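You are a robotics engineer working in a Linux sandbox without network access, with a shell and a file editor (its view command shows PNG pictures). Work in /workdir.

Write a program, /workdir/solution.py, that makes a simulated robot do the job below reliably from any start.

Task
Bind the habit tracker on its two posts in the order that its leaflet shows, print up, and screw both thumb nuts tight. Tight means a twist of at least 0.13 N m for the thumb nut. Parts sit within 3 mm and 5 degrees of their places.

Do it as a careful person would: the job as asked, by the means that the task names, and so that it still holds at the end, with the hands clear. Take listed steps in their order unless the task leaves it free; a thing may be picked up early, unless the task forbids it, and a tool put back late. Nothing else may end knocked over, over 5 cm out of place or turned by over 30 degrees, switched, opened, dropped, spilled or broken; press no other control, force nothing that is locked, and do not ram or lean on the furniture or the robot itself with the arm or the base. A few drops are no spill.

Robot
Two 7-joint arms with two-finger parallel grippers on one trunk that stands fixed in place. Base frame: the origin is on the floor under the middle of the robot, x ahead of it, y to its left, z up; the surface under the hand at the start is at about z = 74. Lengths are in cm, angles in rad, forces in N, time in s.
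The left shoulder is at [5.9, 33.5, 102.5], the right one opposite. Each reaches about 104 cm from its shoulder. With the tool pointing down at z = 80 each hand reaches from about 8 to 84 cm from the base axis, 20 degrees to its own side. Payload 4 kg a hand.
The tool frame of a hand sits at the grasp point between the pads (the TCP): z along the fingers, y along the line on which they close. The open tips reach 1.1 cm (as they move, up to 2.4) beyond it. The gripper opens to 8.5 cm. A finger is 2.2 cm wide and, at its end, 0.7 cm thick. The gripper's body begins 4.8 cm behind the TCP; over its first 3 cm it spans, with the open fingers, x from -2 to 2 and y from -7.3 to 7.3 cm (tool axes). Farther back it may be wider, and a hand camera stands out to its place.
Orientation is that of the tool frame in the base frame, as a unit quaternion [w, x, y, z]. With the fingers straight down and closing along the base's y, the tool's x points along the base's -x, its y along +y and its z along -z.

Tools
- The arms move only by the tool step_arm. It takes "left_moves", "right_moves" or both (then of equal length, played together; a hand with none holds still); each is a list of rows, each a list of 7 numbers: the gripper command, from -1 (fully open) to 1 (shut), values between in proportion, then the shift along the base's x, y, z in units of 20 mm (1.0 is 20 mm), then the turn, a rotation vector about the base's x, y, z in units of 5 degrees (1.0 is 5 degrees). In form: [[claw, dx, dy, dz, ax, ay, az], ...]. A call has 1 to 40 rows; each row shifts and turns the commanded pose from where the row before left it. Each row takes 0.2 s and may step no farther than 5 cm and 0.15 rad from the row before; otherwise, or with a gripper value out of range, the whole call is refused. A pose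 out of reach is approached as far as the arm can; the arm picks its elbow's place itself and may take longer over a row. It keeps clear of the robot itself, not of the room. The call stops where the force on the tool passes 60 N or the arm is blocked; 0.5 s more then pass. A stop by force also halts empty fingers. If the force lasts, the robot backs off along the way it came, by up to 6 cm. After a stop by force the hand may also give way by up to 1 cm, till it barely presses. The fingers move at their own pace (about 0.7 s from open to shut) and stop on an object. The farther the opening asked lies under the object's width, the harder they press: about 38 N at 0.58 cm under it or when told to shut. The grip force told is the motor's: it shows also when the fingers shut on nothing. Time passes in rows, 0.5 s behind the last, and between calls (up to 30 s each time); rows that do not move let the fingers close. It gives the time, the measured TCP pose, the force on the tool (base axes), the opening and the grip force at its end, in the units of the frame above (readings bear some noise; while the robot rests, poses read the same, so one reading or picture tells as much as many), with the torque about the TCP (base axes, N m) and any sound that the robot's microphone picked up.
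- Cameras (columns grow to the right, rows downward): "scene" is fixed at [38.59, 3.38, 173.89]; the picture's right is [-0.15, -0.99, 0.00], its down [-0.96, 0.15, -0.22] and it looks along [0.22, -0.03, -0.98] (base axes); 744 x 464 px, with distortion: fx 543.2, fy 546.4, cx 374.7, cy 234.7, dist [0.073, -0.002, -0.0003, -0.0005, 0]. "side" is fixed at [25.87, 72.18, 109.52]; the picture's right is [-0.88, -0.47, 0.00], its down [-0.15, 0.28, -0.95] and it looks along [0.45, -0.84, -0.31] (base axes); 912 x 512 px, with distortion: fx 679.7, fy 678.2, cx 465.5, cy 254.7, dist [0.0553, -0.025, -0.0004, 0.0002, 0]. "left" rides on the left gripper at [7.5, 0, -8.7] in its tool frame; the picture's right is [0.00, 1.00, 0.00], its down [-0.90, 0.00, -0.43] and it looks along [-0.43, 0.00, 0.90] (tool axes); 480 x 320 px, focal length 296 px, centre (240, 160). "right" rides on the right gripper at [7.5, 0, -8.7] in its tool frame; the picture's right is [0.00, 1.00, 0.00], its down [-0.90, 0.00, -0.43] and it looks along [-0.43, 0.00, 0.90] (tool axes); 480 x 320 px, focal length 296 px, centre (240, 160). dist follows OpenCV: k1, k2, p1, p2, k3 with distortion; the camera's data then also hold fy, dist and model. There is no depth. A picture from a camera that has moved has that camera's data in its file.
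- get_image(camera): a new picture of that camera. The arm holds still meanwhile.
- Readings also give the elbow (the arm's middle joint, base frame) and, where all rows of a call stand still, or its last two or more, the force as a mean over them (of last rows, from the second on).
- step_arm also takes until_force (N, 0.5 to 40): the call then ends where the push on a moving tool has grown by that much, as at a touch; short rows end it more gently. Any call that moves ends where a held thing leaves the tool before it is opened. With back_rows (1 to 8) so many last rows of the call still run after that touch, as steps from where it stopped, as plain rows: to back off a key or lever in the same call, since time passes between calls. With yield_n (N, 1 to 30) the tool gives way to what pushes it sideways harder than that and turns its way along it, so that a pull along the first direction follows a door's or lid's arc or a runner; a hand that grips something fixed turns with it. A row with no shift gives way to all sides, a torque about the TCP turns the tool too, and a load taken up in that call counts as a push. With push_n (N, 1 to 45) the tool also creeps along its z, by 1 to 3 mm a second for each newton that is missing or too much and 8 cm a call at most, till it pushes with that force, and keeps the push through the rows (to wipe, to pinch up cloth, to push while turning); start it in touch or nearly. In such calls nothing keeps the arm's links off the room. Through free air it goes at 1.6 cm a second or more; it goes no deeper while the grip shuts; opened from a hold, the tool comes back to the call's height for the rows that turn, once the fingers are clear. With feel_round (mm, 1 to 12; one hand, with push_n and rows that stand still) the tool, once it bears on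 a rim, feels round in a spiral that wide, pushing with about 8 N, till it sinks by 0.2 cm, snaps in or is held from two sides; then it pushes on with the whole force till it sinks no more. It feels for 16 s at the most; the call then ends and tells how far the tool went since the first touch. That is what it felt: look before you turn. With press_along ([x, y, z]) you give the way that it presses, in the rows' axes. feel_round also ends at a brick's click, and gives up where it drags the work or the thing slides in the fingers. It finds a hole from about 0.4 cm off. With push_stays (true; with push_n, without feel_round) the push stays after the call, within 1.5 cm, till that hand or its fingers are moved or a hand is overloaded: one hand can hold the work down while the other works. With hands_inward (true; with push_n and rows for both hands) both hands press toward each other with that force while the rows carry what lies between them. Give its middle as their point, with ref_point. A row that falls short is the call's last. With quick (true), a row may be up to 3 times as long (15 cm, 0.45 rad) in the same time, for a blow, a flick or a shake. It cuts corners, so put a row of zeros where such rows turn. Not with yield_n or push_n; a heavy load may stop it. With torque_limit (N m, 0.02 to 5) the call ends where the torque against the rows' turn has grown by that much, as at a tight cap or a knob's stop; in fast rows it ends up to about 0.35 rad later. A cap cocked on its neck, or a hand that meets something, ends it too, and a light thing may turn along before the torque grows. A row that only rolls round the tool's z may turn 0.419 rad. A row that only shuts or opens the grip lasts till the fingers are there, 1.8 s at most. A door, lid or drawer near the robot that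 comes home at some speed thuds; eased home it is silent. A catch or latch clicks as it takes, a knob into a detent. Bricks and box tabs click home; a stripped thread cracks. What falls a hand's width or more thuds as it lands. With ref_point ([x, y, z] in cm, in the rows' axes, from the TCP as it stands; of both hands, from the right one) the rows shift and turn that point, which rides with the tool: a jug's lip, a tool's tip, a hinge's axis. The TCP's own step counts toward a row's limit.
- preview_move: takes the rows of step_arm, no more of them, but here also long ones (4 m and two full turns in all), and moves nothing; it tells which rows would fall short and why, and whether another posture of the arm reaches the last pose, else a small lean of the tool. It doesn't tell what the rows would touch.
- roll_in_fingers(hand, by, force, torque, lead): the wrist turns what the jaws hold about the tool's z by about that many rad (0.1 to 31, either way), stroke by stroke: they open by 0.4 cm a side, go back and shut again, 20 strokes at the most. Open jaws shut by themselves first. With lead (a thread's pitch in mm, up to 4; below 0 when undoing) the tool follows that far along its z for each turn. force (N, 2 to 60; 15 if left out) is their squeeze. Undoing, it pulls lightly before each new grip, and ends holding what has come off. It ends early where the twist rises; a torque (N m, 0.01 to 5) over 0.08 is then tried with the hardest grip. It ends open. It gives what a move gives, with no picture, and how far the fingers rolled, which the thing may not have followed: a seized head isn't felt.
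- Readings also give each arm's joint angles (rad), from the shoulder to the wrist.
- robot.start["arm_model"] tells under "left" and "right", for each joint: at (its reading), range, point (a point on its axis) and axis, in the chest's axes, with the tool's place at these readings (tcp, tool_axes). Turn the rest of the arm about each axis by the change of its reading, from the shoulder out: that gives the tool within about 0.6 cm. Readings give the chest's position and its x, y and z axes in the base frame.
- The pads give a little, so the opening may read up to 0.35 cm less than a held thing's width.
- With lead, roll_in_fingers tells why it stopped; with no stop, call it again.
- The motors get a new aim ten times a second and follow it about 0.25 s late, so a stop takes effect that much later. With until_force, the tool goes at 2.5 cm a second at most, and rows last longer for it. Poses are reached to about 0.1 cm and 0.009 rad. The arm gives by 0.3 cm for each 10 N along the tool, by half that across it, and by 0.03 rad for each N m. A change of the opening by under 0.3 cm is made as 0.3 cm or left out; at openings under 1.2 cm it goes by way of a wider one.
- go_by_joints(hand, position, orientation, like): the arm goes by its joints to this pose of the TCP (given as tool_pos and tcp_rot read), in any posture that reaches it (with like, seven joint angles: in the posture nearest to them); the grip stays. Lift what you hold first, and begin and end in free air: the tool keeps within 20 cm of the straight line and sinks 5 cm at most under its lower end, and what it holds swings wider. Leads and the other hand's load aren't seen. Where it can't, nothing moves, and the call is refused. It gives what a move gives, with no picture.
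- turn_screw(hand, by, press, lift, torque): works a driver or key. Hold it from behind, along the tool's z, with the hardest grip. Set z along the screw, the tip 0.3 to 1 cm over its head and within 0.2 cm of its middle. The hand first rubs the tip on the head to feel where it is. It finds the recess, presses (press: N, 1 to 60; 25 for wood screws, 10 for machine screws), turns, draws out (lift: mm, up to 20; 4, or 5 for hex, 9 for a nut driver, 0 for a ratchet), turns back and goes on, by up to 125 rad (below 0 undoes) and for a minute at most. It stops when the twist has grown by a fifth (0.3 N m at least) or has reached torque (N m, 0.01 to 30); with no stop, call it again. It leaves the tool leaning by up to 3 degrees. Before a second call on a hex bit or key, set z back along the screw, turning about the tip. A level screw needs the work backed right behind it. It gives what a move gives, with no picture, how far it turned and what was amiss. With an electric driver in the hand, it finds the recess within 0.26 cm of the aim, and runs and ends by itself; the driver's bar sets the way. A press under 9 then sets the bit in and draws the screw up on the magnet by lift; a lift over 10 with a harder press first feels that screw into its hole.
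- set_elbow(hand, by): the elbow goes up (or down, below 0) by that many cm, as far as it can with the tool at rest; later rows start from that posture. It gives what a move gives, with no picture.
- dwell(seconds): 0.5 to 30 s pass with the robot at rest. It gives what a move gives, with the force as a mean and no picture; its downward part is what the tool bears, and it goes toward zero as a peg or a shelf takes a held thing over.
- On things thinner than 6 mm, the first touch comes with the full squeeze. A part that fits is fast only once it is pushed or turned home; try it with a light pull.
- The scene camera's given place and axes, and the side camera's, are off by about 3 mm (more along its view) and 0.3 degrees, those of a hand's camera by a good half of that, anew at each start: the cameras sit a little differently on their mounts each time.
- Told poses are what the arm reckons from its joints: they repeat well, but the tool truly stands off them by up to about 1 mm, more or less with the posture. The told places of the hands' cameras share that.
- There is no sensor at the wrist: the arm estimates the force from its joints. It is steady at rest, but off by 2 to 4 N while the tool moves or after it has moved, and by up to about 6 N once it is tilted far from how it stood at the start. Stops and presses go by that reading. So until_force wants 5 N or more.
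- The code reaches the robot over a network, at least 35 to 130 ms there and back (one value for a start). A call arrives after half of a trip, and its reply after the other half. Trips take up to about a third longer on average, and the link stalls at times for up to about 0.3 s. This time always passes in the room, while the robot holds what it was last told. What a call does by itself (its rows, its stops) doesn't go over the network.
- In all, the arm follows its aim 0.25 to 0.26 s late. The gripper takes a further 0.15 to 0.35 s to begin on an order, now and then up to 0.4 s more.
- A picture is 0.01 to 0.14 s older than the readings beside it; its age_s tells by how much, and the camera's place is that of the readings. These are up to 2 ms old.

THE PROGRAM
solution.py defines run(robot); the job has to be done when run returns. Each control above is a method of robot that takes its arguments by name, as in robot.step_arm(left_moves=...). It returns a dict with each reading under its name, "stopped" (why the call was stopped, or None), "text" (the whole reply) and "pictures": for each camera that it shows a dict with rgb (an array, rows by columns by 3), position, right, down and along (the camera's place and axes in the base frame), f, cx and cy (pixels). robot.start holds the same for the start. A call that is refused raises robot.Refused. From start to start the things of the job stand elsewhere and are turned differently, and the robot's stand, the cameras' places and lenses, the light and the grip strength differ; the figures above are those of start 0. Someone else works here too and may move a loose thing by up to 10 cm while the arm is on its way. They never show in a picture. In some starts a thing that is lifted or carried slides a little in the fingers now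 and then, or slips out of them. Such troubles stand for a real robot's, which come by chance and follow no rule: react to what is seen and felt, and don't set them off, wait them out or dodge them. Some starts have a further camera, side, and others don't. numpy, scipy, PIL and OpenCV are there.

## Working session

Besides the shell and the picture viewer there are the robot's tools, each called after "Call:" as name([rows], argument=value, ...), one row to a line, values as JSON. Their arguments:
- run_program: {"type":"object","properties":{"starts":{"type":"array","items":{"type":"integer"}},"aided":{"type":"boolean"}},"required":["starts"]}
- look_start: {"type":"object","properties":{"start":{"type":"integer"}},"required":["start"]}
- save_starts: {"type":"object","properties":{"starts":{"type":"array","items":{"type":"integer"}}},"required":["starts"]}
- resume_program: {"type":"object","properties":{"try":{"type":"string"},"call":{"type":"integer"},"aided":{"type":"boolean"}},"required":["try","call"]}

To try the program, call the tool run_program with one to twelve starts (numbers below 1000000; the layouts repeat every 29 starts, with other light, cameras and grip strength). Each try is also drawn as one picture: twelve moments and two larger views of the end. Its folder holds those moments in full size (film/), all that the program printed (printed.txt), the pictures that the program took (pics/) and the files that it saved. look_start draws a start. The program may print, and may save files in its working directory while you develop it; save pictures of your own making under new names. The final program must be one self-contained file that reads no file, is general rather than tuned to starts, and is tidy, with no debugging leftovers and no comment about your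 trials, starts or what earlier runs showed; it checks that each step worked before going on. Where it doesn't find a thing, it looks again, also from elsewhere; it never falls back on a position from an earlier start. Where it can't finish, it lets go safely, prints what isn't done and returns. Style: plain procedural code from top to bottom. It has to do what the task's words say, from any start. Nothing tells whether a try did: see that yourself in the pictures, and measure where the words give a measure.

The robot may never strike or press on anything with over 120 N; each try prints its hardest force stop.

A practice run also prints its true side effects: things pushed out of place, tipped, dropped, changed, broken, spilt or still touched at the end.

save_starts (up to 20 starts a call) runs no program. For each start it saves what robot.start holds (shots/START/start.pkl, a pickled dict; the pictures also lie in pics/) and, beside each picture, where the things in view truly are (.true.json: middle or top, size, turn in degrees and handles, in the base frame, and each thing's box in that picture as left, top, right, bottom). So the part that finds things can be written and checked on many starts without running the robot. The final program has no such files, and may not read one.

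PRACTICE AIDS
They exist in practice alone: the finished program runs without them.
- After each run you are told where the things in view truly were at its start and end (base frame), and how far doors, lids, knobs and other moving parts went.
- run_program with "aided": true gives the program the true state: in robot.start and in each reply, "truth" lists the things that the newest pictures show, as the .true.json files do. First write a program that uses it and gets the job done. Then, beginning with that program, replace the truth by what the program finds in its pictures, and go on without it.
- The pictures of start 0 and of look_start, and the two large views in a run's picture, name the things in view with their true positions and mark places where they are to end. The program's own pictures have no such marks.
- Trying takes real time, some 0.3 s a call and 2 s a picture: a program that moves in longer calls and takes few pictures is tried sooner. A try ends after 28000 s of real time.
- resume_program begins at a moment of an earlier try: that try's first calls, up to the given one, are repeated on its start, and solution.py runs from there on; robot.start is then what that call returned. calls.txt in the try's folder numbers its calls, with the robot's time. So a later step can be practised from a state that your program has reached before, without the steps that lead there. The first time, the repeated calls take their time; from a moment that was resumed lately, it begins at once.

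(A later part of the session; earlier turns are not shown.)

```bash
cd /workdir/dev; cat p1.py
```

```text
"""Bind the habit tracker on its two posts in the leaflet's order and tighten both thumb nuts.

Lengths are in cm and poses are 4 x 4 matrices in the base frame. A sheet's frame lies in the
middle of its upper face, with x toward its holes; a nut's frame lies in its middle, with z along
its thread.
"""
from types import SimpleNamespace

import cv2
import numpy as np
from scipy.optimize import least_squares, linear_sum_assignment
from scipy.spatial.transform import Rotation

LENGTH, HOLE_SPAN, HOLE_RADIUS, BAND = 14.8, 10.0, 0.4, 2.0
POST_HEIGHT, POST_RADIUS, POST_TIP_RADIUS = 4.8, 0.29, 0.205
NUT_RADIUS, NUT_HEIGHT, NUT_BORE = 0.9, 1.2, 0.32
TIP_OVER_SPINE, THREAD_START = 1.1, 0.42
BOARD_HEIGHT, RAIL_HEIGHT = 0.8, 0.8
LEAFLET_WIDTH, LEAFLET_HEIGHT, LEAFLET_LEAN, LEAFLET_LIFT = 42.0, 29.7, 60.0, 0.55
PAD_WIDTH, FULL_GAP = 2.2, 8.5
CAMERA_PLACE, CAMERA_PITCH = (7.5, 0.0, -8.75), 25.6

SIDE = {"left": 1, "right": -1}
TABLE_GUESS = 74.0
WRIST_LENGTH, EASY_REACH, FULL_REACH = 30.95, 70.0, 72.6
GRIP_DEPTH, NUT_GAP = 0.62, 2.8
THREAD_PITCH_MM, TORQUE, LEAST_TORQUE = 1.0, 0.2, 0.16
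LYING, HELD = (0.6, 0.6, 0.8, 6, 4, 4), (0.15, 0.7, 0.3, 6, 3, 1)

BACK, FRONT, SPINE, NUT = "back cover", "front cover", "spine bar", "thumb nut"
SIDE_STEP = (3.0, -3.0)
SEASONS = ("blue", "green", "yellow", "orange")
SHEETS = {
    BACK: SimpleNamespace(colour="navy", width=5.8, thickness=0.3, holes=2.0),
    FRONT: SimpleNamespace(colour="navy", width=5.8, thickness=0.3, holes=2.0),
    SPINE: SimpleNamespace(colour="brass", width=1.6, thickness=0.3, holes=0.0),
    **{f"{c} page block": SimpleNamespace(colour=c, width=5.8, thickness=0.6, holes=2.0) for c in SEASONS},
    **{f"{c} tab card": SimpleNamespace(colour=c, width=5.8, thickness=0.2, holes=2.0) for c in SEASONS},
}


# ---------------------------------------------------------------- geometry

def shift(x=0.0, y=0.0, z=0.0):
    pose = np.eye(4)
    pose[:3, 3] = x, y, z
    return pose


def turn(x=0.0, y=0.0, z=0.0):
    """The pose of a rotation vector, given in degrees."""
    pose = np.eye(4)
    pose[:3, :3] = Rotation.from_rotvec([x, y, z], degrees=True).as_matrix()
    return pose


def nudges(steps):
    """Poses from rows of a shift and a rotation vector in degrees."""
    steps = np.atleast_2d(steps)
    poses = np.tile(np.eye(4), (len(steps), 1, 1))
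    poses[:, :3, :3] = Rotation.from_rotvec(steps[:, 3:], degrees=True).as_matrix()
    poses[:, :3, 3] = steps[:, :3]
    return poses


def place(pose, points):
    """Points of a frame in the base frame; with many poses, one set of points for each."""
    return np.atleast_2d(points) @ np.swapaxes(pose[..., :3, :3], -1, -2) + pose[..., None, :3, 3]


def between(first, second):
    """The second pose as seen from the first."""
    return np.linalg.inv(first) @ second


def heading(pose):
    return np.degrees(np.arctan2(pose[1, 0], pose[0, 0]))


def tilt(pose):
    return np.degrees(np.arccos(np.clip(pose[..., 2, 2], -1, 1)))


def levelled(pose):
    return shift(*pose[:3, 3]) @ turn(z=heading(pose))


def facing_like(pose, other):
    """The pose, or the same turned end for end, whichever is nearer to the other's heading."""
    return pose if pose[:3, 0] @ other[:3, 0] > 0 else pose @ turn(z=180)


def lattice(xs, ys, zs=0.0):
    return np.stack(np.meshgrid(xs, ys, zs, indexing="ij"), -1).reshape(-1, 3).astype(float)


def line(start, end, count):
    """Edge points along a line, each row a point and its tangent."""
    start, end = np.array(start, float), np.array(end, float)
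    points = start + np.outer((np.arange(count) + 0.5) / count, end - start)
    return np.c_[points, np.tile((end - start) / np.linalg.norm(end - start), (count, 1))]


def circle(middle, radius, count):
    """Edge points round a level circle, each row a point and its tangent."""
    angles = np.arange(count) * 2 * np.pi / count
    cos, sin = np.cos(angles), np.sin(angles)
    return np.c_[np.c_[cos, sin, 0 * cos] * radius + middle, -sin, cos, 0 * cos]


def tip_reach(gap):
    """How far the fingertips stand out beyond the tool point at this opening."""
    return np.interp(gap, [0, 1.8, 2.6, 4, 5.84, 6.64, 7.5, 8.5], [2.42, 2.45, 2.42, 2.28, 1.98, 1.78, 1.52, 1.1])


# ---------------------------------------------------------------- pictures

def ramp(values, zero, one):
    return np.clip((values - zero) / (one - zero), 0, 1)


def white_balance(rgb):
    """The gains that make the picture's greys grey; they are its bluest large group of light, pale pixels."""
    pixels = rgb[::3, ::3].reshape(-1, 3) + 1.0
    light = pixels.mean(1)
    pixels = pixels[(light > 0.6 * np.percentile(light, 75)) & (pixels.max(1) < 250)]
    pixels /= pixels.mean(1, keepdims=True)
    pixels = pixels[(np.ptp(pixels, axis=1) < 0.45) & (abs(pixels[:, 1] - 1.02) < 0.08)]
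    if len(pixels) < 200:
        return np.ones(3)
    warmth = pixels[:, 0] - pixels[:, 2]
    middle = np.percentile(warmth, 25, method="nearest")
    for _ in range(4):
        near = abs(warmth - middle) < 0.06
        middle = np.median(warmth[near])
    return 1 / np.median(pixels[near], axis=0)


def colour_maps(rgb, gain):
    """How much each pixel looks like each material. A channel at its limit bends the hue, which is allowed for."""
    smooth = cv2.GaussianBlur(rgb, (0, 0), 0.7)
    burnt = ramp(smooth, 238, 253)
    balanced = smooth * gain
    balanced += burnt * (balanced.max(2, keepdims=True) - balanced)
    hue, saturation, value = cv2.split(cv2.cvtColor(balanced.astype(np.float32), cv2.COLOR_RGB2HSV))
    greys = value[(saturation < 0.12) & (value > 70)]
    value = value / (np.median(greys) if len(greys) > 500 else 150)

    def hues(low, high, soft):
        return ramp(hue - low, -soft, 0) * ramp(hue - high, soft, 0)

    lit = ramp(value, 0.25, 0.4)
    red, green, blue = cv2.split(burnt)
    paper = cv2.morphologyEx(smooth, cv2.MORPH_CLOSE, np.ones((25, 25))) + 1
    maps = {
        "blue": hues(206 - 18 * blue, 221, 6) * ramp(saturation + 0.06 * blue, 0.14, 0.27) * ramp(value, 0.4, 0.6),
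        "navy": hues(226, 250, 6) * ramp(saturation, 0.1, 0.2) * ramp(value, 1.1, 0.9) * ramp(value, 0.15, 0.3),
        "green": hues(95, 145, 20) * ramp(saturation + 0.07 * green, 0.1, 0.2) * lit,
        "yellow": hues(46, 68, 5) * ramp(saturation, 0.17, 0.32) * lit,
        "orange": hues(18, 32 + 9 * red, 5) * ramp(saturation + 0.04 * red, 0.36, 0.48) * lit,
        "brass": (hues(36, 68, 4) * ramp(saturation + 0.15 * red * ramp(hue, 46, 54), 0.34, 0.46)
                  * ramp(value, 0.15, 0.3)),
        "white": ramp(saturation, 0.22, 0.14) * ramp(value, 0.8, 1.4),
        "vivid": saturation * ramp(value, 0.15, 0.35),
        "golden": (balanced[..., :2].min(2) - balanced[..., 2]) / (balanced.max(2) + 20),
        "ink": ramp((1 - smooth / paper).max(2), 0.15, 0.4),
    }
    return {colour: image.astype(np.float32) for colour, image in maps.items()}


def make_view(picture, gain=None):
    rgb = picture["rgb"].astype(np.float32)
    gain = white_balance(rgb) if gain is None else gain
    return SimpleNamespace(
        rgb=rgb, gain=gain, maps=colour_maps(rgb, gain), hidden=np.zeros(rgb.shape[:2], np.uint8),
        position=np.array(picture["position"], float),
        axes=np.array([picture["right"], picture["down"], picture["along"]], float),
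        focal=np.array([picture["f"], picture.get("fy", picture["f"])]),
        centre=np.array([picture["cx"], picture["cy"]]) - 0.5, distortion=picture.get("dist"))


def tool_of(view):
    """The pose of the tool that carries this hand camera, which is steadier than the tool's own reading."""
    camera = shift(*view.position)
    camera[:3, :3] = view.axes.T
    return camera @ np.linalg.inv(shift(*CAMERA_PLACE) @ turn(y=-CAMERA_PITCH) @ turn(z=90))


def project(view, points):
    local = (points - view.position) @ view.axes.T
    flat = np.clip(local[..., :2] / np.maximum(local[..., 2:], 0.1), -3, 3)
    if view.distortion is not None:
        k1, k2, p1, p2, k3 = view.distortion
        square = np.minimum((flat ** 2).sum(-1, keepdims=True), 1.5)
        skew = np.array([p2, p1])
        radial = 1 + square * (k1 + square * (k2 + square * k3))
        flat = flat * (radial + 2 * (flat @ skew)[..., None]) + square * skew
    return flat * view.focal + view.centre


def sample(image, pixels, outside=0.0):
    """Values of an image at a table of pixel places."""
    return cv2.remap(image, pixels.astype(np.float32), None, cv2.INTER_LINEAR, borderValue=(outside,) * 3)


def visible(view, pixels):
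    return sample(view.hidden, pixels, 1) == 0


def hide(view, points):
    """Leave whatever lies within the outline of these points out of all measuring."""
    outline = cv2.convexHull(np.round(project(view, points)).astype(np.int32))
    cv2.fillConvexPoly(view.hidden, outline, 1)


def hide_fingers(view, tool, gap):
    tip = tip_reach(gap)
    for side in (-1, 1):
        pad = lattice([-1.15, 1.15], side * (gap / 2 + np.array([-0.05, 0.85])), [tip + 0.08, tip - 3.8])
        back = lattice([-1.0, 1.0], side * (gap / 2 + 2.0), [tip - 1.5, tip - 3.8])
        links = lattice([-1.7, 1.7], side * np.array([gap / 2 - 0.1, gap / 2 + 4.2]), [tip - 3.3, tip - 7])
        hide(view, place(tool, np.r_[pad, back]))
        hide(view, place(tool, links))


# ---------------------------------------------------------------- fitting models to pictures

def colour_score(view, terms, poses):
    """For each pose, the weighted sum of the colours found at the model's points."""
    total = np.zeros(len(poses))
    for colour, weight, points in terms:
        known = np.where(view.hidden, np.float32(0.3), view.maps[colour])
        for first in range(0, len(poses), 8000):
            pixels = project(view, place(poses[first:first + 8000], points))
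            total[first:first + 8000] += weight * sample(known, pixels, 0.3).mean(1)
    return total


def colour_search(view, terms, poses, spread, rounds=10):
    """Breed the best of these poses with ever smaller nudges; gives the winner and its score."""
    random = np.random.default_rng(0)
    lean = tilt(poses[0])
    for shrink in np.geomspace(1, 0.15, rounds):
        scores = colour_score(view, terms, poses) - 0.002 * abs(tilt(poses) - lean)
        order = np.argsort(-scores)[:25]
        best, score = poses[order], scores[order[0]]
        steps = random.normal(size=(20 * len(best), 6)) * spread * shrink
        young = np.tile(best, (20, 1, 1)) @ nudges(steps * [1, 1, 0, 1, 1, 1])
        sight = view.position - young[:, :3, 3]
        young[:, :3, 3] += sight / np.linalg.norm(sight, axis=1, keepdims=True) * steps[:, 2:3]
        poses = np.r_[best, young]
    return best[0], score


def find_edges(view, edges, pose, reach, patch):
    """The strongest step across each edge point: its place, its normal, whether it is in sight, its weight.

    With a patch, only steps out of that patch count, which has to lie to the left of the tangents.
    """
    at = project(view, place(pose, edges[:, :3]))
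    along = project(view, place(pose, edges[:, :3] + 0.01 * edges[:, 3:])) - at
    along /= np.linalg.norm(along, axis=1, keepdims=True) + 1e-9
    normal = along[:, ::-1] * [-1, 1]
    steps = np.arange(-reach - 1, reach + 1.1, 0.5)
    across = at[:, None] + steps[:, None] * normal[:, None]
    if patch is None:
        profile = sum(sample(view.rgb, across + aside * along[:, None]) for aside in (-1, 0, 1)) / 3
        strength = np.linalg.norm(profile[:, 2:] - profile[:, :-2], axis=2) / 20
    else:
        profile = sample(patch, across)
        strength = np.maximum(profile[:, :-2] - profile[:, 2:], 0) / 0.15
    clear = visible(view, across - 2 * normal[:, None]) & visible(view, across + 2 * normal[:, None])
    inner = strength[:, 1:-1]
    peaks = inner * (inner >= strength[:, :-2]) * (inner >= strength[:, 2:]) * clear[:, 2:-2]
    best = np.argmax(peaks * np.exp(-0.7 * (steps[2:-2] / reach) ** 2), axis=1)
    rows = np.arange(len(at))
    before, peak, after = (strength[rows, best + i] for i in range(3))
    offset = steps[best + 2] + 0.25 * np.clip((after - before) / np.maximum(2 * peak - before - after, 1e-6), -1, 1)
    return at + offset[:, None] * normal, normal, clear[:, len(steps) // 2], np.minimum(peaks[rows, best], 1)


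def fit_edges(view, edges, pose, freedom, reaches=(5, 3, 2), patch=None):
    """Move a model, by about its freedom, till its edges lie on those of the picture.

    Gives the pose and the share of the visible edge points that were met.
    """
    step, freedom = np.zeros(6), np.array(freedom, float)
    for reach in reaches:
        found, normal, seen, weight = find_edges(view, edges, pose @ nudges(step * freedom)[0], reach, patch)

        def misses(trial):
            return ((project(view, place(pose @ nudges(trial * freedom)[0], edges[:, :3])) - found) * normal).sum(1)

        step = least_squares(lambda trial: np.r_[misses(trial) * weight, 0.15 * reach * trial], step,
                             loss="cauchy", f_scale=reach / 5, max_nfev=25).x
    met = seen & (weight > 0.3) & (abs(misses(step)) < 1)
    return pose @ nudges(step * freedom)[0], met.sum() / max(seen.sum(), len(edges) / 3)


def patch_of(view, colour):
    """A colour's map with fine print wiped out and its borders softened."""
    closed = cv2.morphologyEx(view.maps[colour], cv2.MORPH_CLOSE, np.ones((5, 5), np.uint8))
    return cv2.GaussianBlur(closed, (0, 0), 1.5)


def spots(view, colour, middle, radius, pitch):
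    """The points of a level grid round a middle at which the picture shows this colour."""
    steps = np.arange(-radius, radius + pitch / 2, pitch)
    points = (lattice(steps, steps) + middle).reshape(len(steps), len(steps), 3)
    pixels = project(view, points)
    return points[(sample(view.maps[colour], pixels) > 0.4) & visible(view, pixels)]


def turned_at(points, headings):
    """A level pose for each of these points with each of these headings."""
    steps = np.zeros((len(points), len(headings), 6))
    steps[..., :3] = points[:, None]
    steps[..., 5] = headings
    return nudges(steps.reshape(-1, 6))


def meeting_point(views, points):
    """Where the lines of sight from these views through these points meet, and by how much they miss it."""
    sights = [(point - view.position) / np.linalg.norm(point - view.position) for view, point in zip(views, points)]
    across = [np.eye(3) - np.outer(sight, sight) for sight in sights]
    middle = np.linalg.lstsq(sum(across), sum(flat @ point for flat, point in zip(across, points)), rcond=None)[0]
    return middle, max(np.linalg.norm(flat @ (middle - point)) for flat, point in zip(across, points))


def camera_error(view, tool, gap):
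    """How far the open pads seem to stand off their place, in tool axes, and how well they fit."""
    edges = []
    for inner, out in ((gap / 2, 1), (-gap / 2, -1)):
        edges += [line([0.55, inner, 1.1], [-0.55, inner, 1.1], 10), line([-1.1, inner, 0.5], [-1.1, inner, -2.3], 14),
                  line([1.02, inner + 0.1 * out, 0.9], [1.02, inner + 0.5 * out, 0.9], 6),
< truncated lines 336-340 >
... pose)[:3, 3], share


# ---------------------------------------------------------------- the sheets

def coloured_strip(name):
    """From where to where, across it, a sheet has its colour."""
    half = SHEETS[name].width / 2
    return (half - BAND if "block" in name else -half), half


def sheet_terms(name, margin):
    """Where a sheet shows its colour and where, a margin outside it, that colour ends."""
    sheet = SHEETS[name]
    low, high = coloured_strip(name)
    margin = min(margin, (high - low) / 3)
    along, across = np.linspace(-6.9, 6.9, 10), np.linspace(low + 0.4, high - 0.4, 5)

    def rim(out):
        ends = [-LENGTH / 2 - out, LENGTH / 2 + out]
        return np.r_[lattice([low - out, high + out], along), lattice(across, ends)]

    terms = [(sheet.colour, 0.7, rim(-margin)), (sheet.colour, -0.7, rim(margin))]
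    label = lattice([-1.6, -1.1, -0.6], np.linspace(-2.6, 2.6, 4))
    if "block" in name:
        page = lattice([-2.2, -1.0, 0.2], along[::2] + 0.7)
        return terms + [("white", 0.3, page), (sheet.colour, -0.4, page), ("white", -0.1, lattice(high + 1.0, along))]
    if name == SPINE:
        return terms + [("brass", 0.3, lattice(0, along)), ("brass", -0.5, lattice([-1.9, 1.9], along))]
    if name == FRONT:
        return terms + [("white", 0.3, label), ("navy", -0.3, label)]
    label = np.r_[label, -label]
    return terms + [(sheet.colour, 0.3, label), ("white", -0.8 if name == BACK else 0.0, label)]


def hole_places(name):
    return lattice(SHEETS[name].holes, [-HOLE_SPAN / 2, HOLE_SPAN / 2])


def outline(low, high):
    """Edge points counter-clockwise round a strip of a sheet's length."""
    corners = [[high, -LENGTH / 2, 0], [high, LENGTH / 2, 0], [low, LENGTH / 2, 0], [low, -LENGTH / 2, 0]]
    return np.concatenate([line(corners[i], corners[(i + 1) % 4], 16 if i % 2 else 36) for i in range(4)])


def sheet_edges(name):
    half = SHEETS[name].width / 2
    edges = [outline(-half, half)]
    if "block" in name:
        edges.append(line([half - BAND, -LENGTH / 2, 0], [half - BAND, LENGTH / 2, 0], 36))
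    if name != BACK:
        edges += [circle(hole, HOLE_RADIUS, 20) for hole in hole_places(name)]
    return np.concatenate(edges)


def hole_contrast(view, name, pose):
    """How plainly the picture shows holes where this pose puts them."""
    holes = hole_places(name)
    inside = np.concatenate([circle(hole, 0.2, 8)[:, :3] for hole in holes])
    around = np.concatenate([circle(hole, 0.65, 8)[:, :3] for hole in holes])
    pixels = project(view, place(pose, np.r_[inside, around])).reshape(2, -1, 2)
    colours = sample(view.rgb, pixels)
    change = np.linalg.norm(colours[0] - colours[1], axis=1) / (np.linalg.norm(colours[1], axis=1) + 20)
    return (change * visible(view, pixels).all(0)).mean()


def spot_sheet(view, name, middle, radius):
    """The likeliest level pose of a sheet round this middle, and its score."""
    points = spots(view, SHEETS[name].colour, middle, radius, 0.8)
    if len(points) == 0:
        return None, 0.0
    seeds = turned_at(points, np.arange(0, 360, 15)) @ shift(-np.mean(coloured_strip(name)))
    pose, _ = colour_search(view, sheet_terms(name, 0.7), seeds, [0.5, 0.5, 0, 0, 0, 5], 6)
    return colour_search(view, sheet_terms(name, 0.35), pose[None], [0.3, 0.3, 0, 0, 0, 2], 6)


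def measure_sheet(view, name, guess, spread):
    """The pose of a sheet that lies within about this spread of the guess, and how well it fits (0 to 1)."""
    patch, edges = patch_of(view, SHEETS[name].colour), sheet_edges(name)
    random = np.random.default_rng(0)
    best, best_share = guess, 0.0
    for attempt in range(40):
        start = guess
        if attempt > 2:
            start = (best if attempt % 2 else guess) @ nudges(random.normal(size=6) * spread)[0]
        if attempt % 3:
            reaches = (14, 7) if attempt % 3 == 1 else (36, 20, 10, 5)
            start, _ = fit_edges(view, outline(*coloured_strip(name)), start, spread, reaches, patch)
        pose, share = fit_edges(view, edges, start, spread)
        if share > best_share and colour_score(view, sheet_terms(name, 0.5)[:1], pose[None])[0] > 0.3:
            best, best_share = pose, share
        if attempt >= 2 and best_share > 0.88:
            break
    return best, best_share


def locate_sheet(view, name, guess, heights):
    """The pose of a sheet anywhere near a guess, at about one of these heights, and how well it fits (0 to 1)."""
    fits = [(0.0, 0.0, guess)]
    for height in heights:
        rough, score = spot_sheet(view, name, np.r_[guess[:2, 3], height], 12)
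        if score < 0.3:
            continue
        rough = rough if "block" in name or name == FRONT else facing_like(rough, guess)
        for start in (rough, rough @ turn(z=180)) if "tab" in name else (rough,):
            pose, share = measure_sheet(view, name, start, LYING)
            holes = hole_contrast(view, name, pose)
            if colour_score(view, sheet_terms(name, 0.4), pose[None])[0] > 0.45:
                fits.append((share + holes / 4, share, pose))
                if share > 0.88 and holes > 0.2:
                    break
        if max(fit[1] for fit in fits) > 0.88:
            break
    _, share, pose = max(fits, key=lambda fit: fit[0])
    return pose, share


# ---------------------------------------------------------------- posts and nuts

def post_tips(back):
    return place(back, hole_places(BACK) + [0, 0, POST_HEIGHT])


def measure_post(view, tip):
    """The tip of a post seen from nearly above, at its known height, and how clearly it shows (0 to 1)."""
    rim = circle([0, 0, -0.25], POST_RADIUS, 24)[:, :3]
    rings = np.r_[circle([0, 0, 0], POST_TIP_RADIUS, 24)[:, :3], rim[rim[:, :2] @ (view.position - tip)[:2] < 0]]
    outward = rings * [1, 1, 0] / np.linalg.norm(rings[:, :2], axis=1, keepdims=True)
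    places = lattice(np.arange(-0.25, 0.251, 0.01), np.arange(-0.25, 0.251, 0.01)) + tip
    inner, outer = (sample(view.rgb, project(view, places[:, None] + rings + out * outward)) for out in (-0.025, 0.025))
    clearness = np.tanh(np.linalg.norm(inner - outer, axis=2) / 40).mean(1)
    return places[np.argmax(clearness)], clearness.max()


def disc(width):
    return cv2.getStructuringElement(cv2.MORPH_ELLIPSE, (width, width))


def compact(image, length):
    """What stands out of an image and is shorter than this in every direction."""
    ways = circle([0, 0, 0], 1, 24)[:12, :2]
    ends = [np.round(length / 2 * (1 + np.outer([-1, 1], way))).astype(int) for way in ways]
    bars = [cv2.line(np.zeros((length + 1, length + 1), np.uint8), *end.tolist(), 1) for end in ends]
    return image - np.max([cv2.morphologyEx(image, cv2.MORPH_OPEN, bar | np.flip(bar)) for bar in bars], axis=0)


def spot_nuts(view, middle, radius):
    """Places of small golden things and of small dark bores round a middle, at its height, the likeliest first."""
    steps = np.arange(-radius, radius, 0.2)
    points = (lattice(steps, steps) + middle).reshape(len(steps), len(steps), 3)
    pixels = project(view, points)
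    clear = visible(view, pixels)
    golden = cv2.morphologyEx(sample(view.maps["golden"], pixels) * clear, cv2.MORPH_CLOSE, disc(5))
    blobs = cv2.GaussianBlur(cv2.morphologyEx(compact(golden, 18), cv2.MORPH_OPEN, disc(5)), (0, 0), 2.5)
    darkness = -np.log(cv2.GaussianBlur(sample(view.rgb, pixels).mean(2), (0, 0), 0.7) + 20)
    bores = cv2.GaussianBlur(cv2.dilate(ramp(compact(darkness, 6), 0.15, 0.6), disc(7)), (0, 0), 1.5)
    score = (blobs + bores * np.minimum(0.06 + blobs, 0.15)) * clear
    peaks = (score > 0.09) & (score == cv2.dilate(score, disc(13)))
    return points[peaks][np.argsort(-score[peaks])]


def measure_upright_nut(view, middle, radius):
    """The pose of an upright nut round this middle, at its height, and how clearly its face shows (0 to 1)."""
    top = [0, 0, NUT_HEIGHT / 2]
    radii = NUT_BORE - 0.08, NUT_BORE + 0.1, NUT_RADIUS - 0.14, NUT_RADIUS + 0.08
    rings = np.concatenate([circle(top, r, 24)[:, :3] for r in radii])
    for span, pitch in ((radius, 0.07), (0.1, 0.02)):
        steps = np.arange(-span, span + pitch / 2, pitch)
        places = lattice(steps, steps) + middle
        pixels = project(view, places[:, None] + rings)
        colours = sample(view.rgb, pixels).reshape(len(places), len(radii), -1, 3)
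        light = np.linalg.norm(colours[:, 1:3], axis=3).mean((1, 2), keepdims=True) + 20
        bore, blots, rim = np.tanh(4 * np.linalg.norm(np.diff(colours, axis=1), axis=3) / light).mean(2).T
        golden = ramp(sample(view.maps["golden"], pixels), 0.05, 0.15).reshape(colours.shape[:3]).mean(2)
        in_sight = visible(view, pixels).reshape(colours.shape[:3]).mean(2)
        clearness = (0.6 * bore + 0.4 * rim - 0.5 * blots) * golden[:, :3].max(1) * in_sight[:, :2].mean(1)
        middle = places[np.argmax(clearness)]
    edges = np.r_[circle(top, NUT_BORE, 32), circle(top, NUT_RADIUS - 0.02, 32)]
    return fit_edges(view, edges, shift(*middle), [0.05, 0.05, 0, 0, 0, 0], (2,))[0], clearness.max()


def lying_nut_edges(view, pose):
    """The rims, the bore and the flanks of a nut as far as this view can show them."""
    eye = between(pose, shift(*view.position))[:3, 3]
    aside = np.cross([0, 0, 1], eye)
    aside *= (NUT_RADIUS - 0.02) / np.linalg.norm(aside)
    edges = [line(side * aside - [0, 0, 0.5], side * aside + [0, 0, 0.5], 6) for side in (-1, 1)]
    for end in (-1, 1):
        rim = circle([0, 0, end * NUT_HEIGHT / 2], NUT_RADIUS - 0.02, 36)
        if end * eye[2] > 0.25 * np.linalg.norm(eye):
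            edges += [rim, circle([0, 0, end * NUT_HEIGHT / 2], NUT_BORE, 20)]
        else:
            edges.append(rim[rim[:, :2] @ eye[:2] > NUT_RADIUS ** 2])
    return np.concatenate(edges)


def measure_lying_nut(view, middle, radius):
    """The pose of a nut on its side round this middle, told by its knurl, and how well it fits (0 to 1)."""
    best, best_share = shift(*middle), 0.0
    flank = circle([0, 0, 0], NUT_RADIUS, 90)[:, :3]
    for spot in spot_nuts(view, middle, radius + 2)[:2]:
        starts = spot + np.r_[[[0, 0, 0]], circle([0, 0, 0], 0.35, 4)[:, :3]]
        for pose in turned_at(starts, np.arange(0, 180, 22.5)) @ turn(y=90):
            for reaches in ((6, 4), (3, 2)):
                pose, share = fit_edges(view, lying_nut_edges(view, pose), pose, [0.4, 0.4, 0.4, 15, 3, 0], reaches)
            if share > best_share and np.linalg.norm(pose[:3, 3] - middle) < radius + 1:
                facing = flank @ between(pose, shift(*view.position))[:3, 3]
                pixels = project(view, place(pose, flank[facing > 0.7 * facing.max()]))[None]
                light = sample(view.rgb, pixels)[0].mean(1)
                if np.median(sample(view.maps["golden"], pixels)) > 0.15 and light.std() > 0.07 * light.mean():
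                    best, best_share = pose, share
    return best, best_share


def measure_nut(view, middle, radius):
    """The pose of a loose nut round this middle, upright or on its side, or None."""
    pose, clearness = measure_upright_nut(view, middle, radius)
    if clearness > 0.55:
        return pose
    pose, share = measure_lying_nut(view, middle, radius)
    return pose if share > 0.8 else None


# ---------------------------------------------------------------- the leaflet
# Its frame lies in the middle of its lower edge, with x up the sheet and y to the reader's left.

def cell_point(step, down, left):
    """A point of a step's cell, counted from the middle of the cell's upper edge, along the drawings' slant."""
    row, column = divmod(step - 1, 5)
    points = lattice(26.9 - 8.75 * row - np.atleast_1d(down), left)
    return points + np.outer(points[:, 1], [0.28, 0, 0]) + [0, 16.1 - 8.05 * column, 0]


def spot_leaflet(view, middle, facing):
    """The pose of the leaflet, which stands on the table round this middle, and how well it fits."""
    drawn = np.concatenate([cell_point(step, [3.7, 6.6], [-2, 0, 2]) for step in range(2, 13)])
    large = np.r_[lattice([3.2, 5, 6.2], [-9.5, -18]), lattice([3.5, 5.5], [-5, -2, 1]),
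                  lattice(28.4, [0, 4, 8, 15, 18])]
    blank = np.concatenate([np.r_[cell_point(step, 2.2, [-2, -0.5]), cell_point(step, 8.6, [2, 3])]
                            for step in range(1, 11)])
    margin = np.r_[lattice(28.4, [-5, -9, -13, -17]), lattice(1.6, [-10, -13, -16, -19])]
    terms = [("ink", 0.6, drawn), ("ink", 0.4, large), ("ink", -0.7, blank), ("ink", -0.3, margin)]
    feet = lattice(np.arange(-24, 24, 1.2), np.arange(-36, 36, 1.5)) + middle + [0, 0, LEAFLET_LIFT]
    seeds = turned_at(feet, facing + np.arange(-35, 36, 7)) @ turn(y=-LEAFLET_LEAN)
    pose, score = colour_search(view, terms, seeds, [0.5, 0.8, 1.0, 3, 1.5, 1.5], 12)
    corners = lattice([0, LEAFLET_HEIGHT], [-LEAFLET_WIDTH / 2, LEAFLET_WIDTH / 2])[[0, 2, 3, 1]]
    edges = np.concatenate([line(corners[i - 1], corners[i], 30) for i in range(4)])
    paper = cv2.GaussianBlur(cv2.morphologyEx(view.rgb[..., 2], cv2.MORPH_CLOSE, np.ones((5, 5))), (0, 0), 1) / 80
    return fit_edges(view, edges, pose, [0.5, 0.5, 1, 2, 2, 1], (7, 4, 2), paper)[0], score


def read_leaflet(view, leaflet):
    """The sheets in the order of the leaflet's steps, or None where a drawing is unclear."""
    def colours(step, down, left):
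        pixels = project(view, place(leaflet, cell_point(step, down, left))).reshape(np.size(down), -1, 2)
        return np.median(sample(view.rgb, pixels), axis=1), visible(view, pixels).all()

    names = [name for name in SHEETS if name != BACK]
    hue_of = {"blue": 217, "green": 110, "yellow": 47, "orange": 23, "brass": 38}
    costs = np.zeros((len(names), len(names)))
    for row, step in enumerate(range(2, 2 + len(names))):
        paper = colours(step, [1.7, 2.1, 2.5], np.linspace(-1.5, 1, 5))[0].max(0)
        downs = np.arange(2.6, 4.5, 0.1)
        across, clear = colours(step, downs, np.linspace(-2.4, 1.4, 15))
        if not clear:
            return None
        ink = 1 - (across / paper).min(1)
        top = downs[np.argmax(ink > 0.55 * ink.max())]
        rim = colours(step, top + 0.3, np.linspace(-2.4, 1.4, 15))[0][0] / paper
        body = colours(step, top + 1.25, np.linspace(-1.6, 2.4, 15))[0][0] / paper
        hue, _, value = cv2.cvtColor(rim[None, None].astype(np.float32), cv2.COLOR_RGB2HSV)[0, 0]
        dark, filled = ramp(value, 0.55, 0.4), ramp(np.ptp(body) / (np.ptp(rim) + 0.02), 0.4, 0.8)
        for column, name in enumerate(names):
            if name == FRONT:
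                costs[row, column] = 2 * (1 - dark)
            else:
                off_hue = abs(hue - hue_of[SHEETS[name].colour])
                costs[row, column] = 2 * dark + min(off_hue / 25, 3) + 2 * abs(filled - ("tab" in name))
    rows, columns = linear_sum_assignment(costs)
    return [names[column] for column in columns] if costs[rows, columns].max() < 1.3 else None
```

```bash
cd /workdir/dev; cat p3b.py p4.py
```

```text
# ---------------------------------------------------------------- the thumb nuts

def nut_grip(towards, lean):
    """The tool's pose in an upright nut's frame when the pads hold it, clear of what it stands on."""
    slope = np.sin(np.radians(lean))
    above = 0.3 + (PAD_WIDTH / 2 - slope) * slope
    return shift(z=above - NUT_HEIGHT / 2) @ pointing(towards, lean) @ shift(slope, 0, -tip_reach(2 * NUT_RADIUS))


def look_past_posts(rig, hand):
    """A view in which the posts' tips are left out, so that neither passes for a loose nut's bore."""
    view = look(rig, hand)
    for tip in post_tips(rig.back[hand]):
        hide(view, tip + np.concatenate([circle([0, 0, z], 0.5, 8)[:, :3] for z in (0.2, -TIP_OVER_SPINE)]))
    return view


def inspect_nut(rig, guess):
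    """Measure a nut near a guess from two sides. Gives the last view and the nut's pose, or two Nones."""
    hand = hover(rig, guess, 19, aside=3.5)
    if hand is None:
        return None, None
    first = look_past_posts(rig, hand)
    rough = measure_nut(first, guess, 3.0)
    if rough is None or not move(rig, hand, rig.goal[hand] @ shift(y=7.0)):
        return None, None
    second = look_past_posts(rig, hand)
    pose = measure_nut(second, rough[:3, 3], 1.6)
    if pose is None:
        return None, None
    pose[:3, 3], miss = meeting_point([first, second], [rough[:3, 3], pose[:3, 3]])
    return (second, pose) if miss < 0.25 and pose[2, 3] > rig.board - BOARD_HEIGHT else (None, None)


def nut_guesses(rig, last):
    """Places where a loose nut may lie: where it was last, then whatever the overviews show."""
    if last is not None:
        yield last[:3, 3]
    back = rig.seen[BACK]
    top = place(back, [0, 0, rig.stacked + NUT_HEIGHT / 2])[0]
    for view in overviews(rig):
        on_stack = spot_nuts(view, top, 8)[:2]
        hide(view, place(back, lattice([-3.0, 3.0], [-8.5, 7.6], [0, POST_HEIGHT + 0.2])))
        yield from spot_nuts(view, np.r_[back[:2, 3], rig.board + 0.3], 50)[:5]
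        yield from on_stack


def find_nut(rig):
    """A close view of a loose nut, and its pose. As its faces look alike, it is taken to face as it did last."""
    last, empty = rig.seen.pop(NUT, None), []
    for guess in nut_guesses(rig, last):
        if sum(np.linalg.norm(guess - earlier) < 2 for earlier in empty) >= 2:
            continue
        view, pose = inspect_nut(rig, guess)
        if pose is None or np.linalg.norm((post_tips(rig.seen[BACK]) - pose[:3, 3])[:, :2], axis=1).min() < 0.8:
            empty.append(guess)
            continue
        if last is not None and np.linalg.norm((pose - last)[:3, 3]) < 5 and pose[:3, 2] @ last[:3, 2] < 0:
            pose = pose @ turn(x=180)
        rig.seen[NUT] = pose
        return view, pose
    raise RuntimeError("no loose thumb nut was found")


def post_sight(hold):
    """Where a nut has to be, from a post's tip, for the camera to look past it and nearly straight down on the tip."""
    camera = place(hold, CAMERA_PLACE)[0, :2]
    ahead = hold[:2, 0] / np.linalg.norm(hold[:2, 0])
    return shift(*-max(camera @ ahead - 2.5, 2.5) * ahead, NUT_HEIGHT + 1.2)


def plan_delivery(rig, hand, post, lean):
    """The cost of bringing a nut to a post with this lean of the hand, and the best heading for it."""
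    tip = shift(*post_tips(rig.back[hand])[post])
    options = []
    for towards in SIDE[hand] * np.arange(60, 300, 15):
        hold = nut_grip(towards, lean)
        poses = tip @ hold, shift(y=SIDE_STEP[post]) @ tip @ hold, tip @ post_sight(hold) @ hold
        options.append((strain(rig, hand, *poses) / 2 + abs(abs(towards) - 180) / 40, towards))
    return min(options)


def awkward_roll(hand, tool):
    return abs(SIDE[hand] * roll_and_lean(tool, 163 * SIDE[hand])[0] - 150) / 100


def pick_cost(rig, hand, tool, view, pose, tried):
    """How awkward it is to take a nut with the tool in this pose."""
    cost = strain(rig, hand, tool, shift(z=6) @ tool) / 2
    if np.isfinite(cost):
        around = np.concatenate([circle(pose[:3, 3] - [0, 0, NUT_HEIGHT / 2], r, 30)[:, :3] for r in (2, 3, 4)])
        cost += 25 * clutter(view, around, tool, NUT_GAP)
        cost += 25 * max(0.6 - room(rig, tool, NUT_GAP), 0) - 0.1 * SIDE[hand] * (pose - rig.seen[BACK])[1, 3]
        cost += awkward_roll(hand, tool)
        cost += 2 * sum(abs(tool - earlier)[:3, :3].max() < 0.3 for earlier in tried)
    return cost


def plan_nut(rig, post, view, pose, tried):
    """The best hand, its pose at an upright nut, and its hold of that nut at the post."""
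    options = []
    for hand in SIDE:
        for lean in (0, 15, 25, 35):
            cost, towards = plan_delivery(rig, hand, post, lean)
            for tool in (shift(*pose[:3, 3]) @ nut_grip(angle, lean) for angle in range(0, 360, 15)):
                total = cost + lean / 8 + pick_cost(rig, hand, tool, view, pose, tried)
                options.append((total, hand, tool, nut_grip(towards, lean)))
    cost, *plan = min(options, key=lambda option: option[0])
    if not np.isfinite(cost):
        raise RuntimeError("a thumb nut lies out of reach")
    return plan


def pick_nut(rig, hand, pose, tool):
    """Take a nut, after a last look from above it, and lift it. Gives whether it is held."""
    take_turn(rig, hand)
    if not travel(rig, hand, shift(z=6.2) @ tool):
        return False
    grip(rig, hand, NUT_GAP)
    rig.load = (hand, 2 * NUT_RADIUS)
    view = look(rig, hand)
    fresh = measure_nut(view, pose[:3, 3], 0.8)
    if fresh is None:
        return False
    sight = fresh[:3, 3] - view.position
    off = view.position + sight * (pose[2, 3] - view.position[2]) / sight[2] - pose[:3, 3]
    tool = shift(*off) @ tool
    if not feel_to(rig, hand, shift(z=1.5) @ tool, 0.5):
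        return False
    if not feel_to(rig, hand, tool):
        if (rig.goal[hand] - tool)[2, 3] > 0.3:
            return False
        rise(rig, hand, 0.2)
    grip(rig, hand, 0.0)
    return holds(rig, hand, 2 * NUT_RADIUS) and rise(rig, hand, 2.0) and holds(rig, hand, 2 * NUT_RADIUS)


def set_down(rig, hand, tool):
    """Carry the hand's load to over this pose and let it go there."""
    if holds(rig, hand, rig.load[1]):
        travel(rig, hand, shift(z=1.5) @ tool)
    let_go(rig)


def free_spot(rig, hand):
    """A bare place on the board, in the lane between the stack and this hand's row of sheets."""
    for spot in place(rig.seen[BACK], lattice([-8, -14, -2], 13 * SIDE[hand], -SHEETS[BACK].thickness)):
        if hover(rig, spot, 22, [hand]) and len(spot_nuts(look(rig, hand), spot, 3.6)) == 0:
            return spot
    raise RuntimeError("there is no free place for tipping a thumb nut")


def tipping_grips(pose):
    """Ways to tip a nut from its head or its side: the cost, the tool's pose at the nut, its lean for letting go."""
    if tilt(pose) > 135:
        yield from ((0, shift(*pose[:3, 3]) @ nut_grip(towards, 45), -35) for towards in range(0, 360, 15))
        return
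    axis = np.degrees(np.arctan2(pose[1, 2], pose[0, 2]))
    for lean, tipped in ((-30, 35), (30, -35), (-15, 47), (0, 60)):
        for towards in (axis, axis + 180):
            for roll in (0, -15, 15, -28, 28):
                tool = shift(*pose[:3, 3]) @ turn(z=towards) @ turn(x=roll) @ pointing(0, lean)
                lowest = place(tool, lattice([-1.1, 1.1], [-1.6, 1.6]))[:, 2].min() - pose[2, 3]
                depth = (NUT_RADIUS - 0.2 + lowest) / -tool[2, 2]
                onto_head = tilt(pointing(0, tipped) @ between(tool, pose)) > 90
                cost = abs(tipped) / 5 + abs(roll) / 4 + 30 * max(-depth, 0) + 10 * onto_head
                yield cost, tool @ shift(z=max(depth, 0.0) - tip_reach(2 * NUT_RADIUS)), tipped


def tip_nut(rig, view, pose, tried):
    """Take a nut, tip it and set it down, so that it falls from its head onto its side, or from there onto its foot."""
    cost, hand, tool, tipped = min(((cost + pick_cost(rig, hand, tool, view, pose, tried), hand, tool, tipped)
                                    for cost, tool, tipped in tipping_grips(pose) for hand in SIDE),
                                   key=lambda option: option[0])
    if not np.isfinite(cost):
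        raise RuntimeError("a fallen thumb nut lies out of reach")
    tried.append(tool)
    spot = shift(*free_spot(rig, hand)) @ shift(z=NUT_RADIUS)
    rests = [spot @ pointing(towards, tipped) @ shift(z=-tip_reach(2 * NUT_RADIUS)) for towards in range(0, 360, 15)]
    rest = min(rests, key=lambda rest: strain(rig, hand, rest, shift(z=8) @ rest) + awkward_roll(hand, rest)
               + 25 * max(1.0 - room(rig, rest, NUT_GAP), 0) + abs(rest[1, 2]) * 5)
    if pick_nut(rig, hand, pose, tool):
        if travel(rig, hand, shift(z=7) @ rest):
            rig.seen[NUT] = rest @ between(tool, pose) if tilt(pose) > 135 else spot
            tool = rest
        set_down(rig, hand, tool)
    let_go(rig)


def measure_nut_hold(rig, hand, hold, spot):
    """Press the held nut flat on a spot of the spine bar, which squares it in the pads and tells its height.

    Gives the tool's pose in the nut's frame, or None.
    """
    standing = shift(*spot) @ shift(z=NUT_HEIGHT / 2)
    tool = standing @ hold
    if not (move(rig, hand, shift(z=2.2) @ tool) and feel_to(rig, hand, shift(z=0.7) @ tool, 0.5)):
        return None
    if feel_to(rig, hand, shift(z=-1.0) @ tool, 0.08) or not holds(rig, hand, 2 * NUT_RADIUS):
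        return None
    view = look(rig, hand)
    x, y, _ = (view.tool @ np.linalg.inv(hold))[:3, 3]
    pose, clearness = measure_upright_nut(view, np.array([x, y, standing[2, 3]]), 0.7)
    return between(pose, view.tool) if clearness > 0.35 else None


def lower_nut(rig, hand, on_tip):
    """Lower the held nut from just over a post till it bears. Gives how far it went below the post's tip."""
    move(rig, hand, shift(z=0.7) @ on_tip, 1.0)
    look(rig, hand)
    feel_to(rig, hand, shift(z=0.25) @ on_tip)
    for _ in range(2):
        move(rig, hand, shift(z=-THREAD_START - 0.8) @ on_tip, 0.06, until_force=5.5)
        sunk = (on_tip - reported_pose(rig, hand))[2, 3]
        if sunk > THREAD_START - 0.15:
            break
    return sunk


def seat_nut(rig, hand, post, hold):
    """Carry the held nut to a post and set it on the thread.

    Gives the post's tip if the nut sits there, else None, and whether it slid past the thread, being upside down.
    """
    tip = post_tips(rig.back[hand])[post]
    for aim in ((0, 0), (0, 0), (0.15, 0), (-0.15, 0), (0, 0.15), (0, -0.15), (0.3, 0), (-0.3, 0)):
        if not (travel(rig, hand, shift(*tip) @ post_sight(hold) @ hold) and holds(rig, hand, 2 * NUT_RADIUS)):
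            break
        tip, _ = measure_post(look(rig, hand), tip)
        hold = measure_nut_hold(rig, hand, hold, tip + [0, SIDE_STEP[post], -TIP_OVER_SPINE])
        if hold is None or not rise(rig, hand, TIP_OVER_SPINE + 0.7):
            break
        sunk = lower_nut(rig, hand, shift(*tip) @ shift(*hold[:2, :2] @ aim, NUT_HEIGHT / 2) @ hold)
        if not holds(rig, hand, 2 * NUT_RADIUS):
            break
        if -0.2 < sunk - THREAD_START < 0.35:
            return tip, False
        rise(rig, hand, max(sunk, 0) + 0.8, 0.3)
        if sunk > THREAD_START + 0.5:
            return None, True
    return None, False


def nut_on_post(rig, hand, guess, radius):
    """The middle of a nut on a post, seen from opposite sides as the hand turns over it, or None."""
    views, places = [], []
    for towards in 180 * SIDE[hand] + np.array([-90, 90]):
        if not travel(rig, hand, shift(*guess) @ shift(z=2.3) @ nut_grip(towards, 0)):
            return None
        views.append(look(rig, hand))
        pose, clearness = measure_upright_nut(views[-1], guess, radius)
        places.append(pose[:3, 3])
        if clearness < 0.15:
            return None
    middle, miss = meeting_point(views, places)
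    return middle if miss < 0.15 and abs(middle[2] - guess[2]) < 1.0 else None


def tighten(rig, post, tip):
    """Screw down the nut that sits on the post with this tip till it is tight. Gives False if none is there."""
    hand = min(SIDE, key=lambda hand: np.linalg.norm(tip - rig.shoulder[hand]))
    take_turn(rig, hand)
    hold = nut_grip(180 * SIDE[hand] + 90, 0)
    start = post_tips(rig.back[hand])[post][2] - THREAD_START + NUT_HEIGHT / 2
    end = start + THREAD_START - TIP_OVER_SPINE
    middle, twisted = np.r_[tip[:2], start], False
    for torque in (TORQUE, TORQUE, TORQUE, LEAST_TORQUE, LEAST_TORQUE, None):
        seen = nut_on_post(rig, hand, middle, 0.4 if twisted else 0.9)
        middle = middle if seen is None else seen
        if twisted and middle[2] < end + 0.35:
            return True
        if torque is None:
            break
        tool = shift(*middle[:2], np.clip(middle[2], end + 0.1, start + 0.1)) @ hold
        grip(rig, hand, NUT_GAP)
        near = travel(rig, hand, shift(z=2.3) @ tool) and feel_to(rig, hand, shift(z=1.2) @ tool)
        if near and feel_to(rig, hand, tool):
            grip(rig, hand, 2 * NUT_RADIUS - 0.4)
            if not holds(rig, hand, 2 * NUT_RADIUS):
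                rig.load = (hand, 2 * NUT_RADIUS)
                release(rig)
                return False
            twisted = roll_down(rig, hand, torque, end + hold[2, 3] - 0.2)
            middle[2] = max(rig.goal[hand][2, 3] - hold[2, 3], end)
        rise(rig, hand, 2.3)
    raise RuntimeError("a thumb nut would not come tight")


def roll_down(rig, hand, torque, lowest):
    """Roll the held nut down its thread, the tool no lower than given. Gives whether it took the torque."""
    for _ in range(3):
        rig.now = rig.robot.roll_in_fingers(hand=hand, by=31, force=20, torque=torque, lead=THREAD_PITCH_MM)
        rig.goal[hand] = reported_pose(rig, hand)
        if rig.now["stopped"] or rig.goal[hand][2, 3] < lowest:
            break
    rig.claw[hand] = claw_for(NUT_GAP)
    return "torque asked for" in (rig.now["stopped"] or "")


def fasten_nut(rig, post):
    tried = []
    for _ in range(16):
        view, pose = find_nut(rig)
        if tilt(pose) > 45:
            tip_nut(rig, view, pose, tried)
            continue
        hand, tool, hold = plan_nut(rig, post, view, pose, tried)
        tried.append(tool)
        if not pick_nut(rig, hand, pose, tool):
            let_go(rig)
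            continue
        tip, upside_down = seat_nut(rig, hand, post, hold)
        if tip is None and holds(rig, hand, 2 * NUT_RADIUS):
            rig.seen[NUT] = pose @ turn(x=180 * upside_down)
            set_down(rig, hand, tool)
            continue
        release(rig)
        tip = post_tips(rig.back[hand])[post] if tip is None else tip
        rig.seen[NUT] = shift(*tip) @ shift(0, SIDE_STEP[post], NUT_HEIGHT / 2 - TIP_OVER_SPINE)
        if tighten(rig, post, tip):
            del rig.seen[NUT]
            return
    raise RuntimeError("a thumb nut would not go onto its post")


# ---------------------------------------------------------------- the job

def run(robot):
    start = robot.start
    chest, axes = np.array(start["chest position"]), np.array(start["chest axes"])
    rig = SimpleNamespace(
        robot=robot, now=start, goal={}, claw={hand: -1.0 for hand in SIDE}, load=None,
        shoulder={hand: chest + start["arm_model"][hand]["point"][1] @ axes for hand in SIDE},
        reading_error={hand: np.zeros(3) for hand in SIDE}, camera_error={}, gain={},
        board=TABLE_GUESS + BOARD_HEIGHT, leaflet=None, back={}, seen={}, stacked=0.0)
    to_do = ["stack the sheets", "tighten the first thumb nut", "tighten the second thumb nut"]
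    try:
        for hand in SIDE:
            rig.goal[hand] = reported_pose(rig, hand)
            tuck_elbow(rig, hand)
        find_back(rig)
        order = learn_order(rig)
        survey(rig)
        to_do[:1] = [f"stack the {name}" for name in order]
        for name in order:
            stack_sheet(rig, name)
            to_do.pop(0)
        for post in (0, 1):
            fasten_nut(rig, post)
            to_do.pop(0)
        print("The habit tracker is bound and both thumb nuts are tight.")
    except (RuntimeError, robot.Refused) as trouble:
        print(f"Stopped: {trouble}. Not done: {', '.join(to_do)}.")
    try:
        let_go(rig)
        for hand in SIDE:
            park(rig, hand)
    except (RuntimeError, robot.Refused) as trouble:
        print(f"The hands could not be drawn back: {trouble}.")
```

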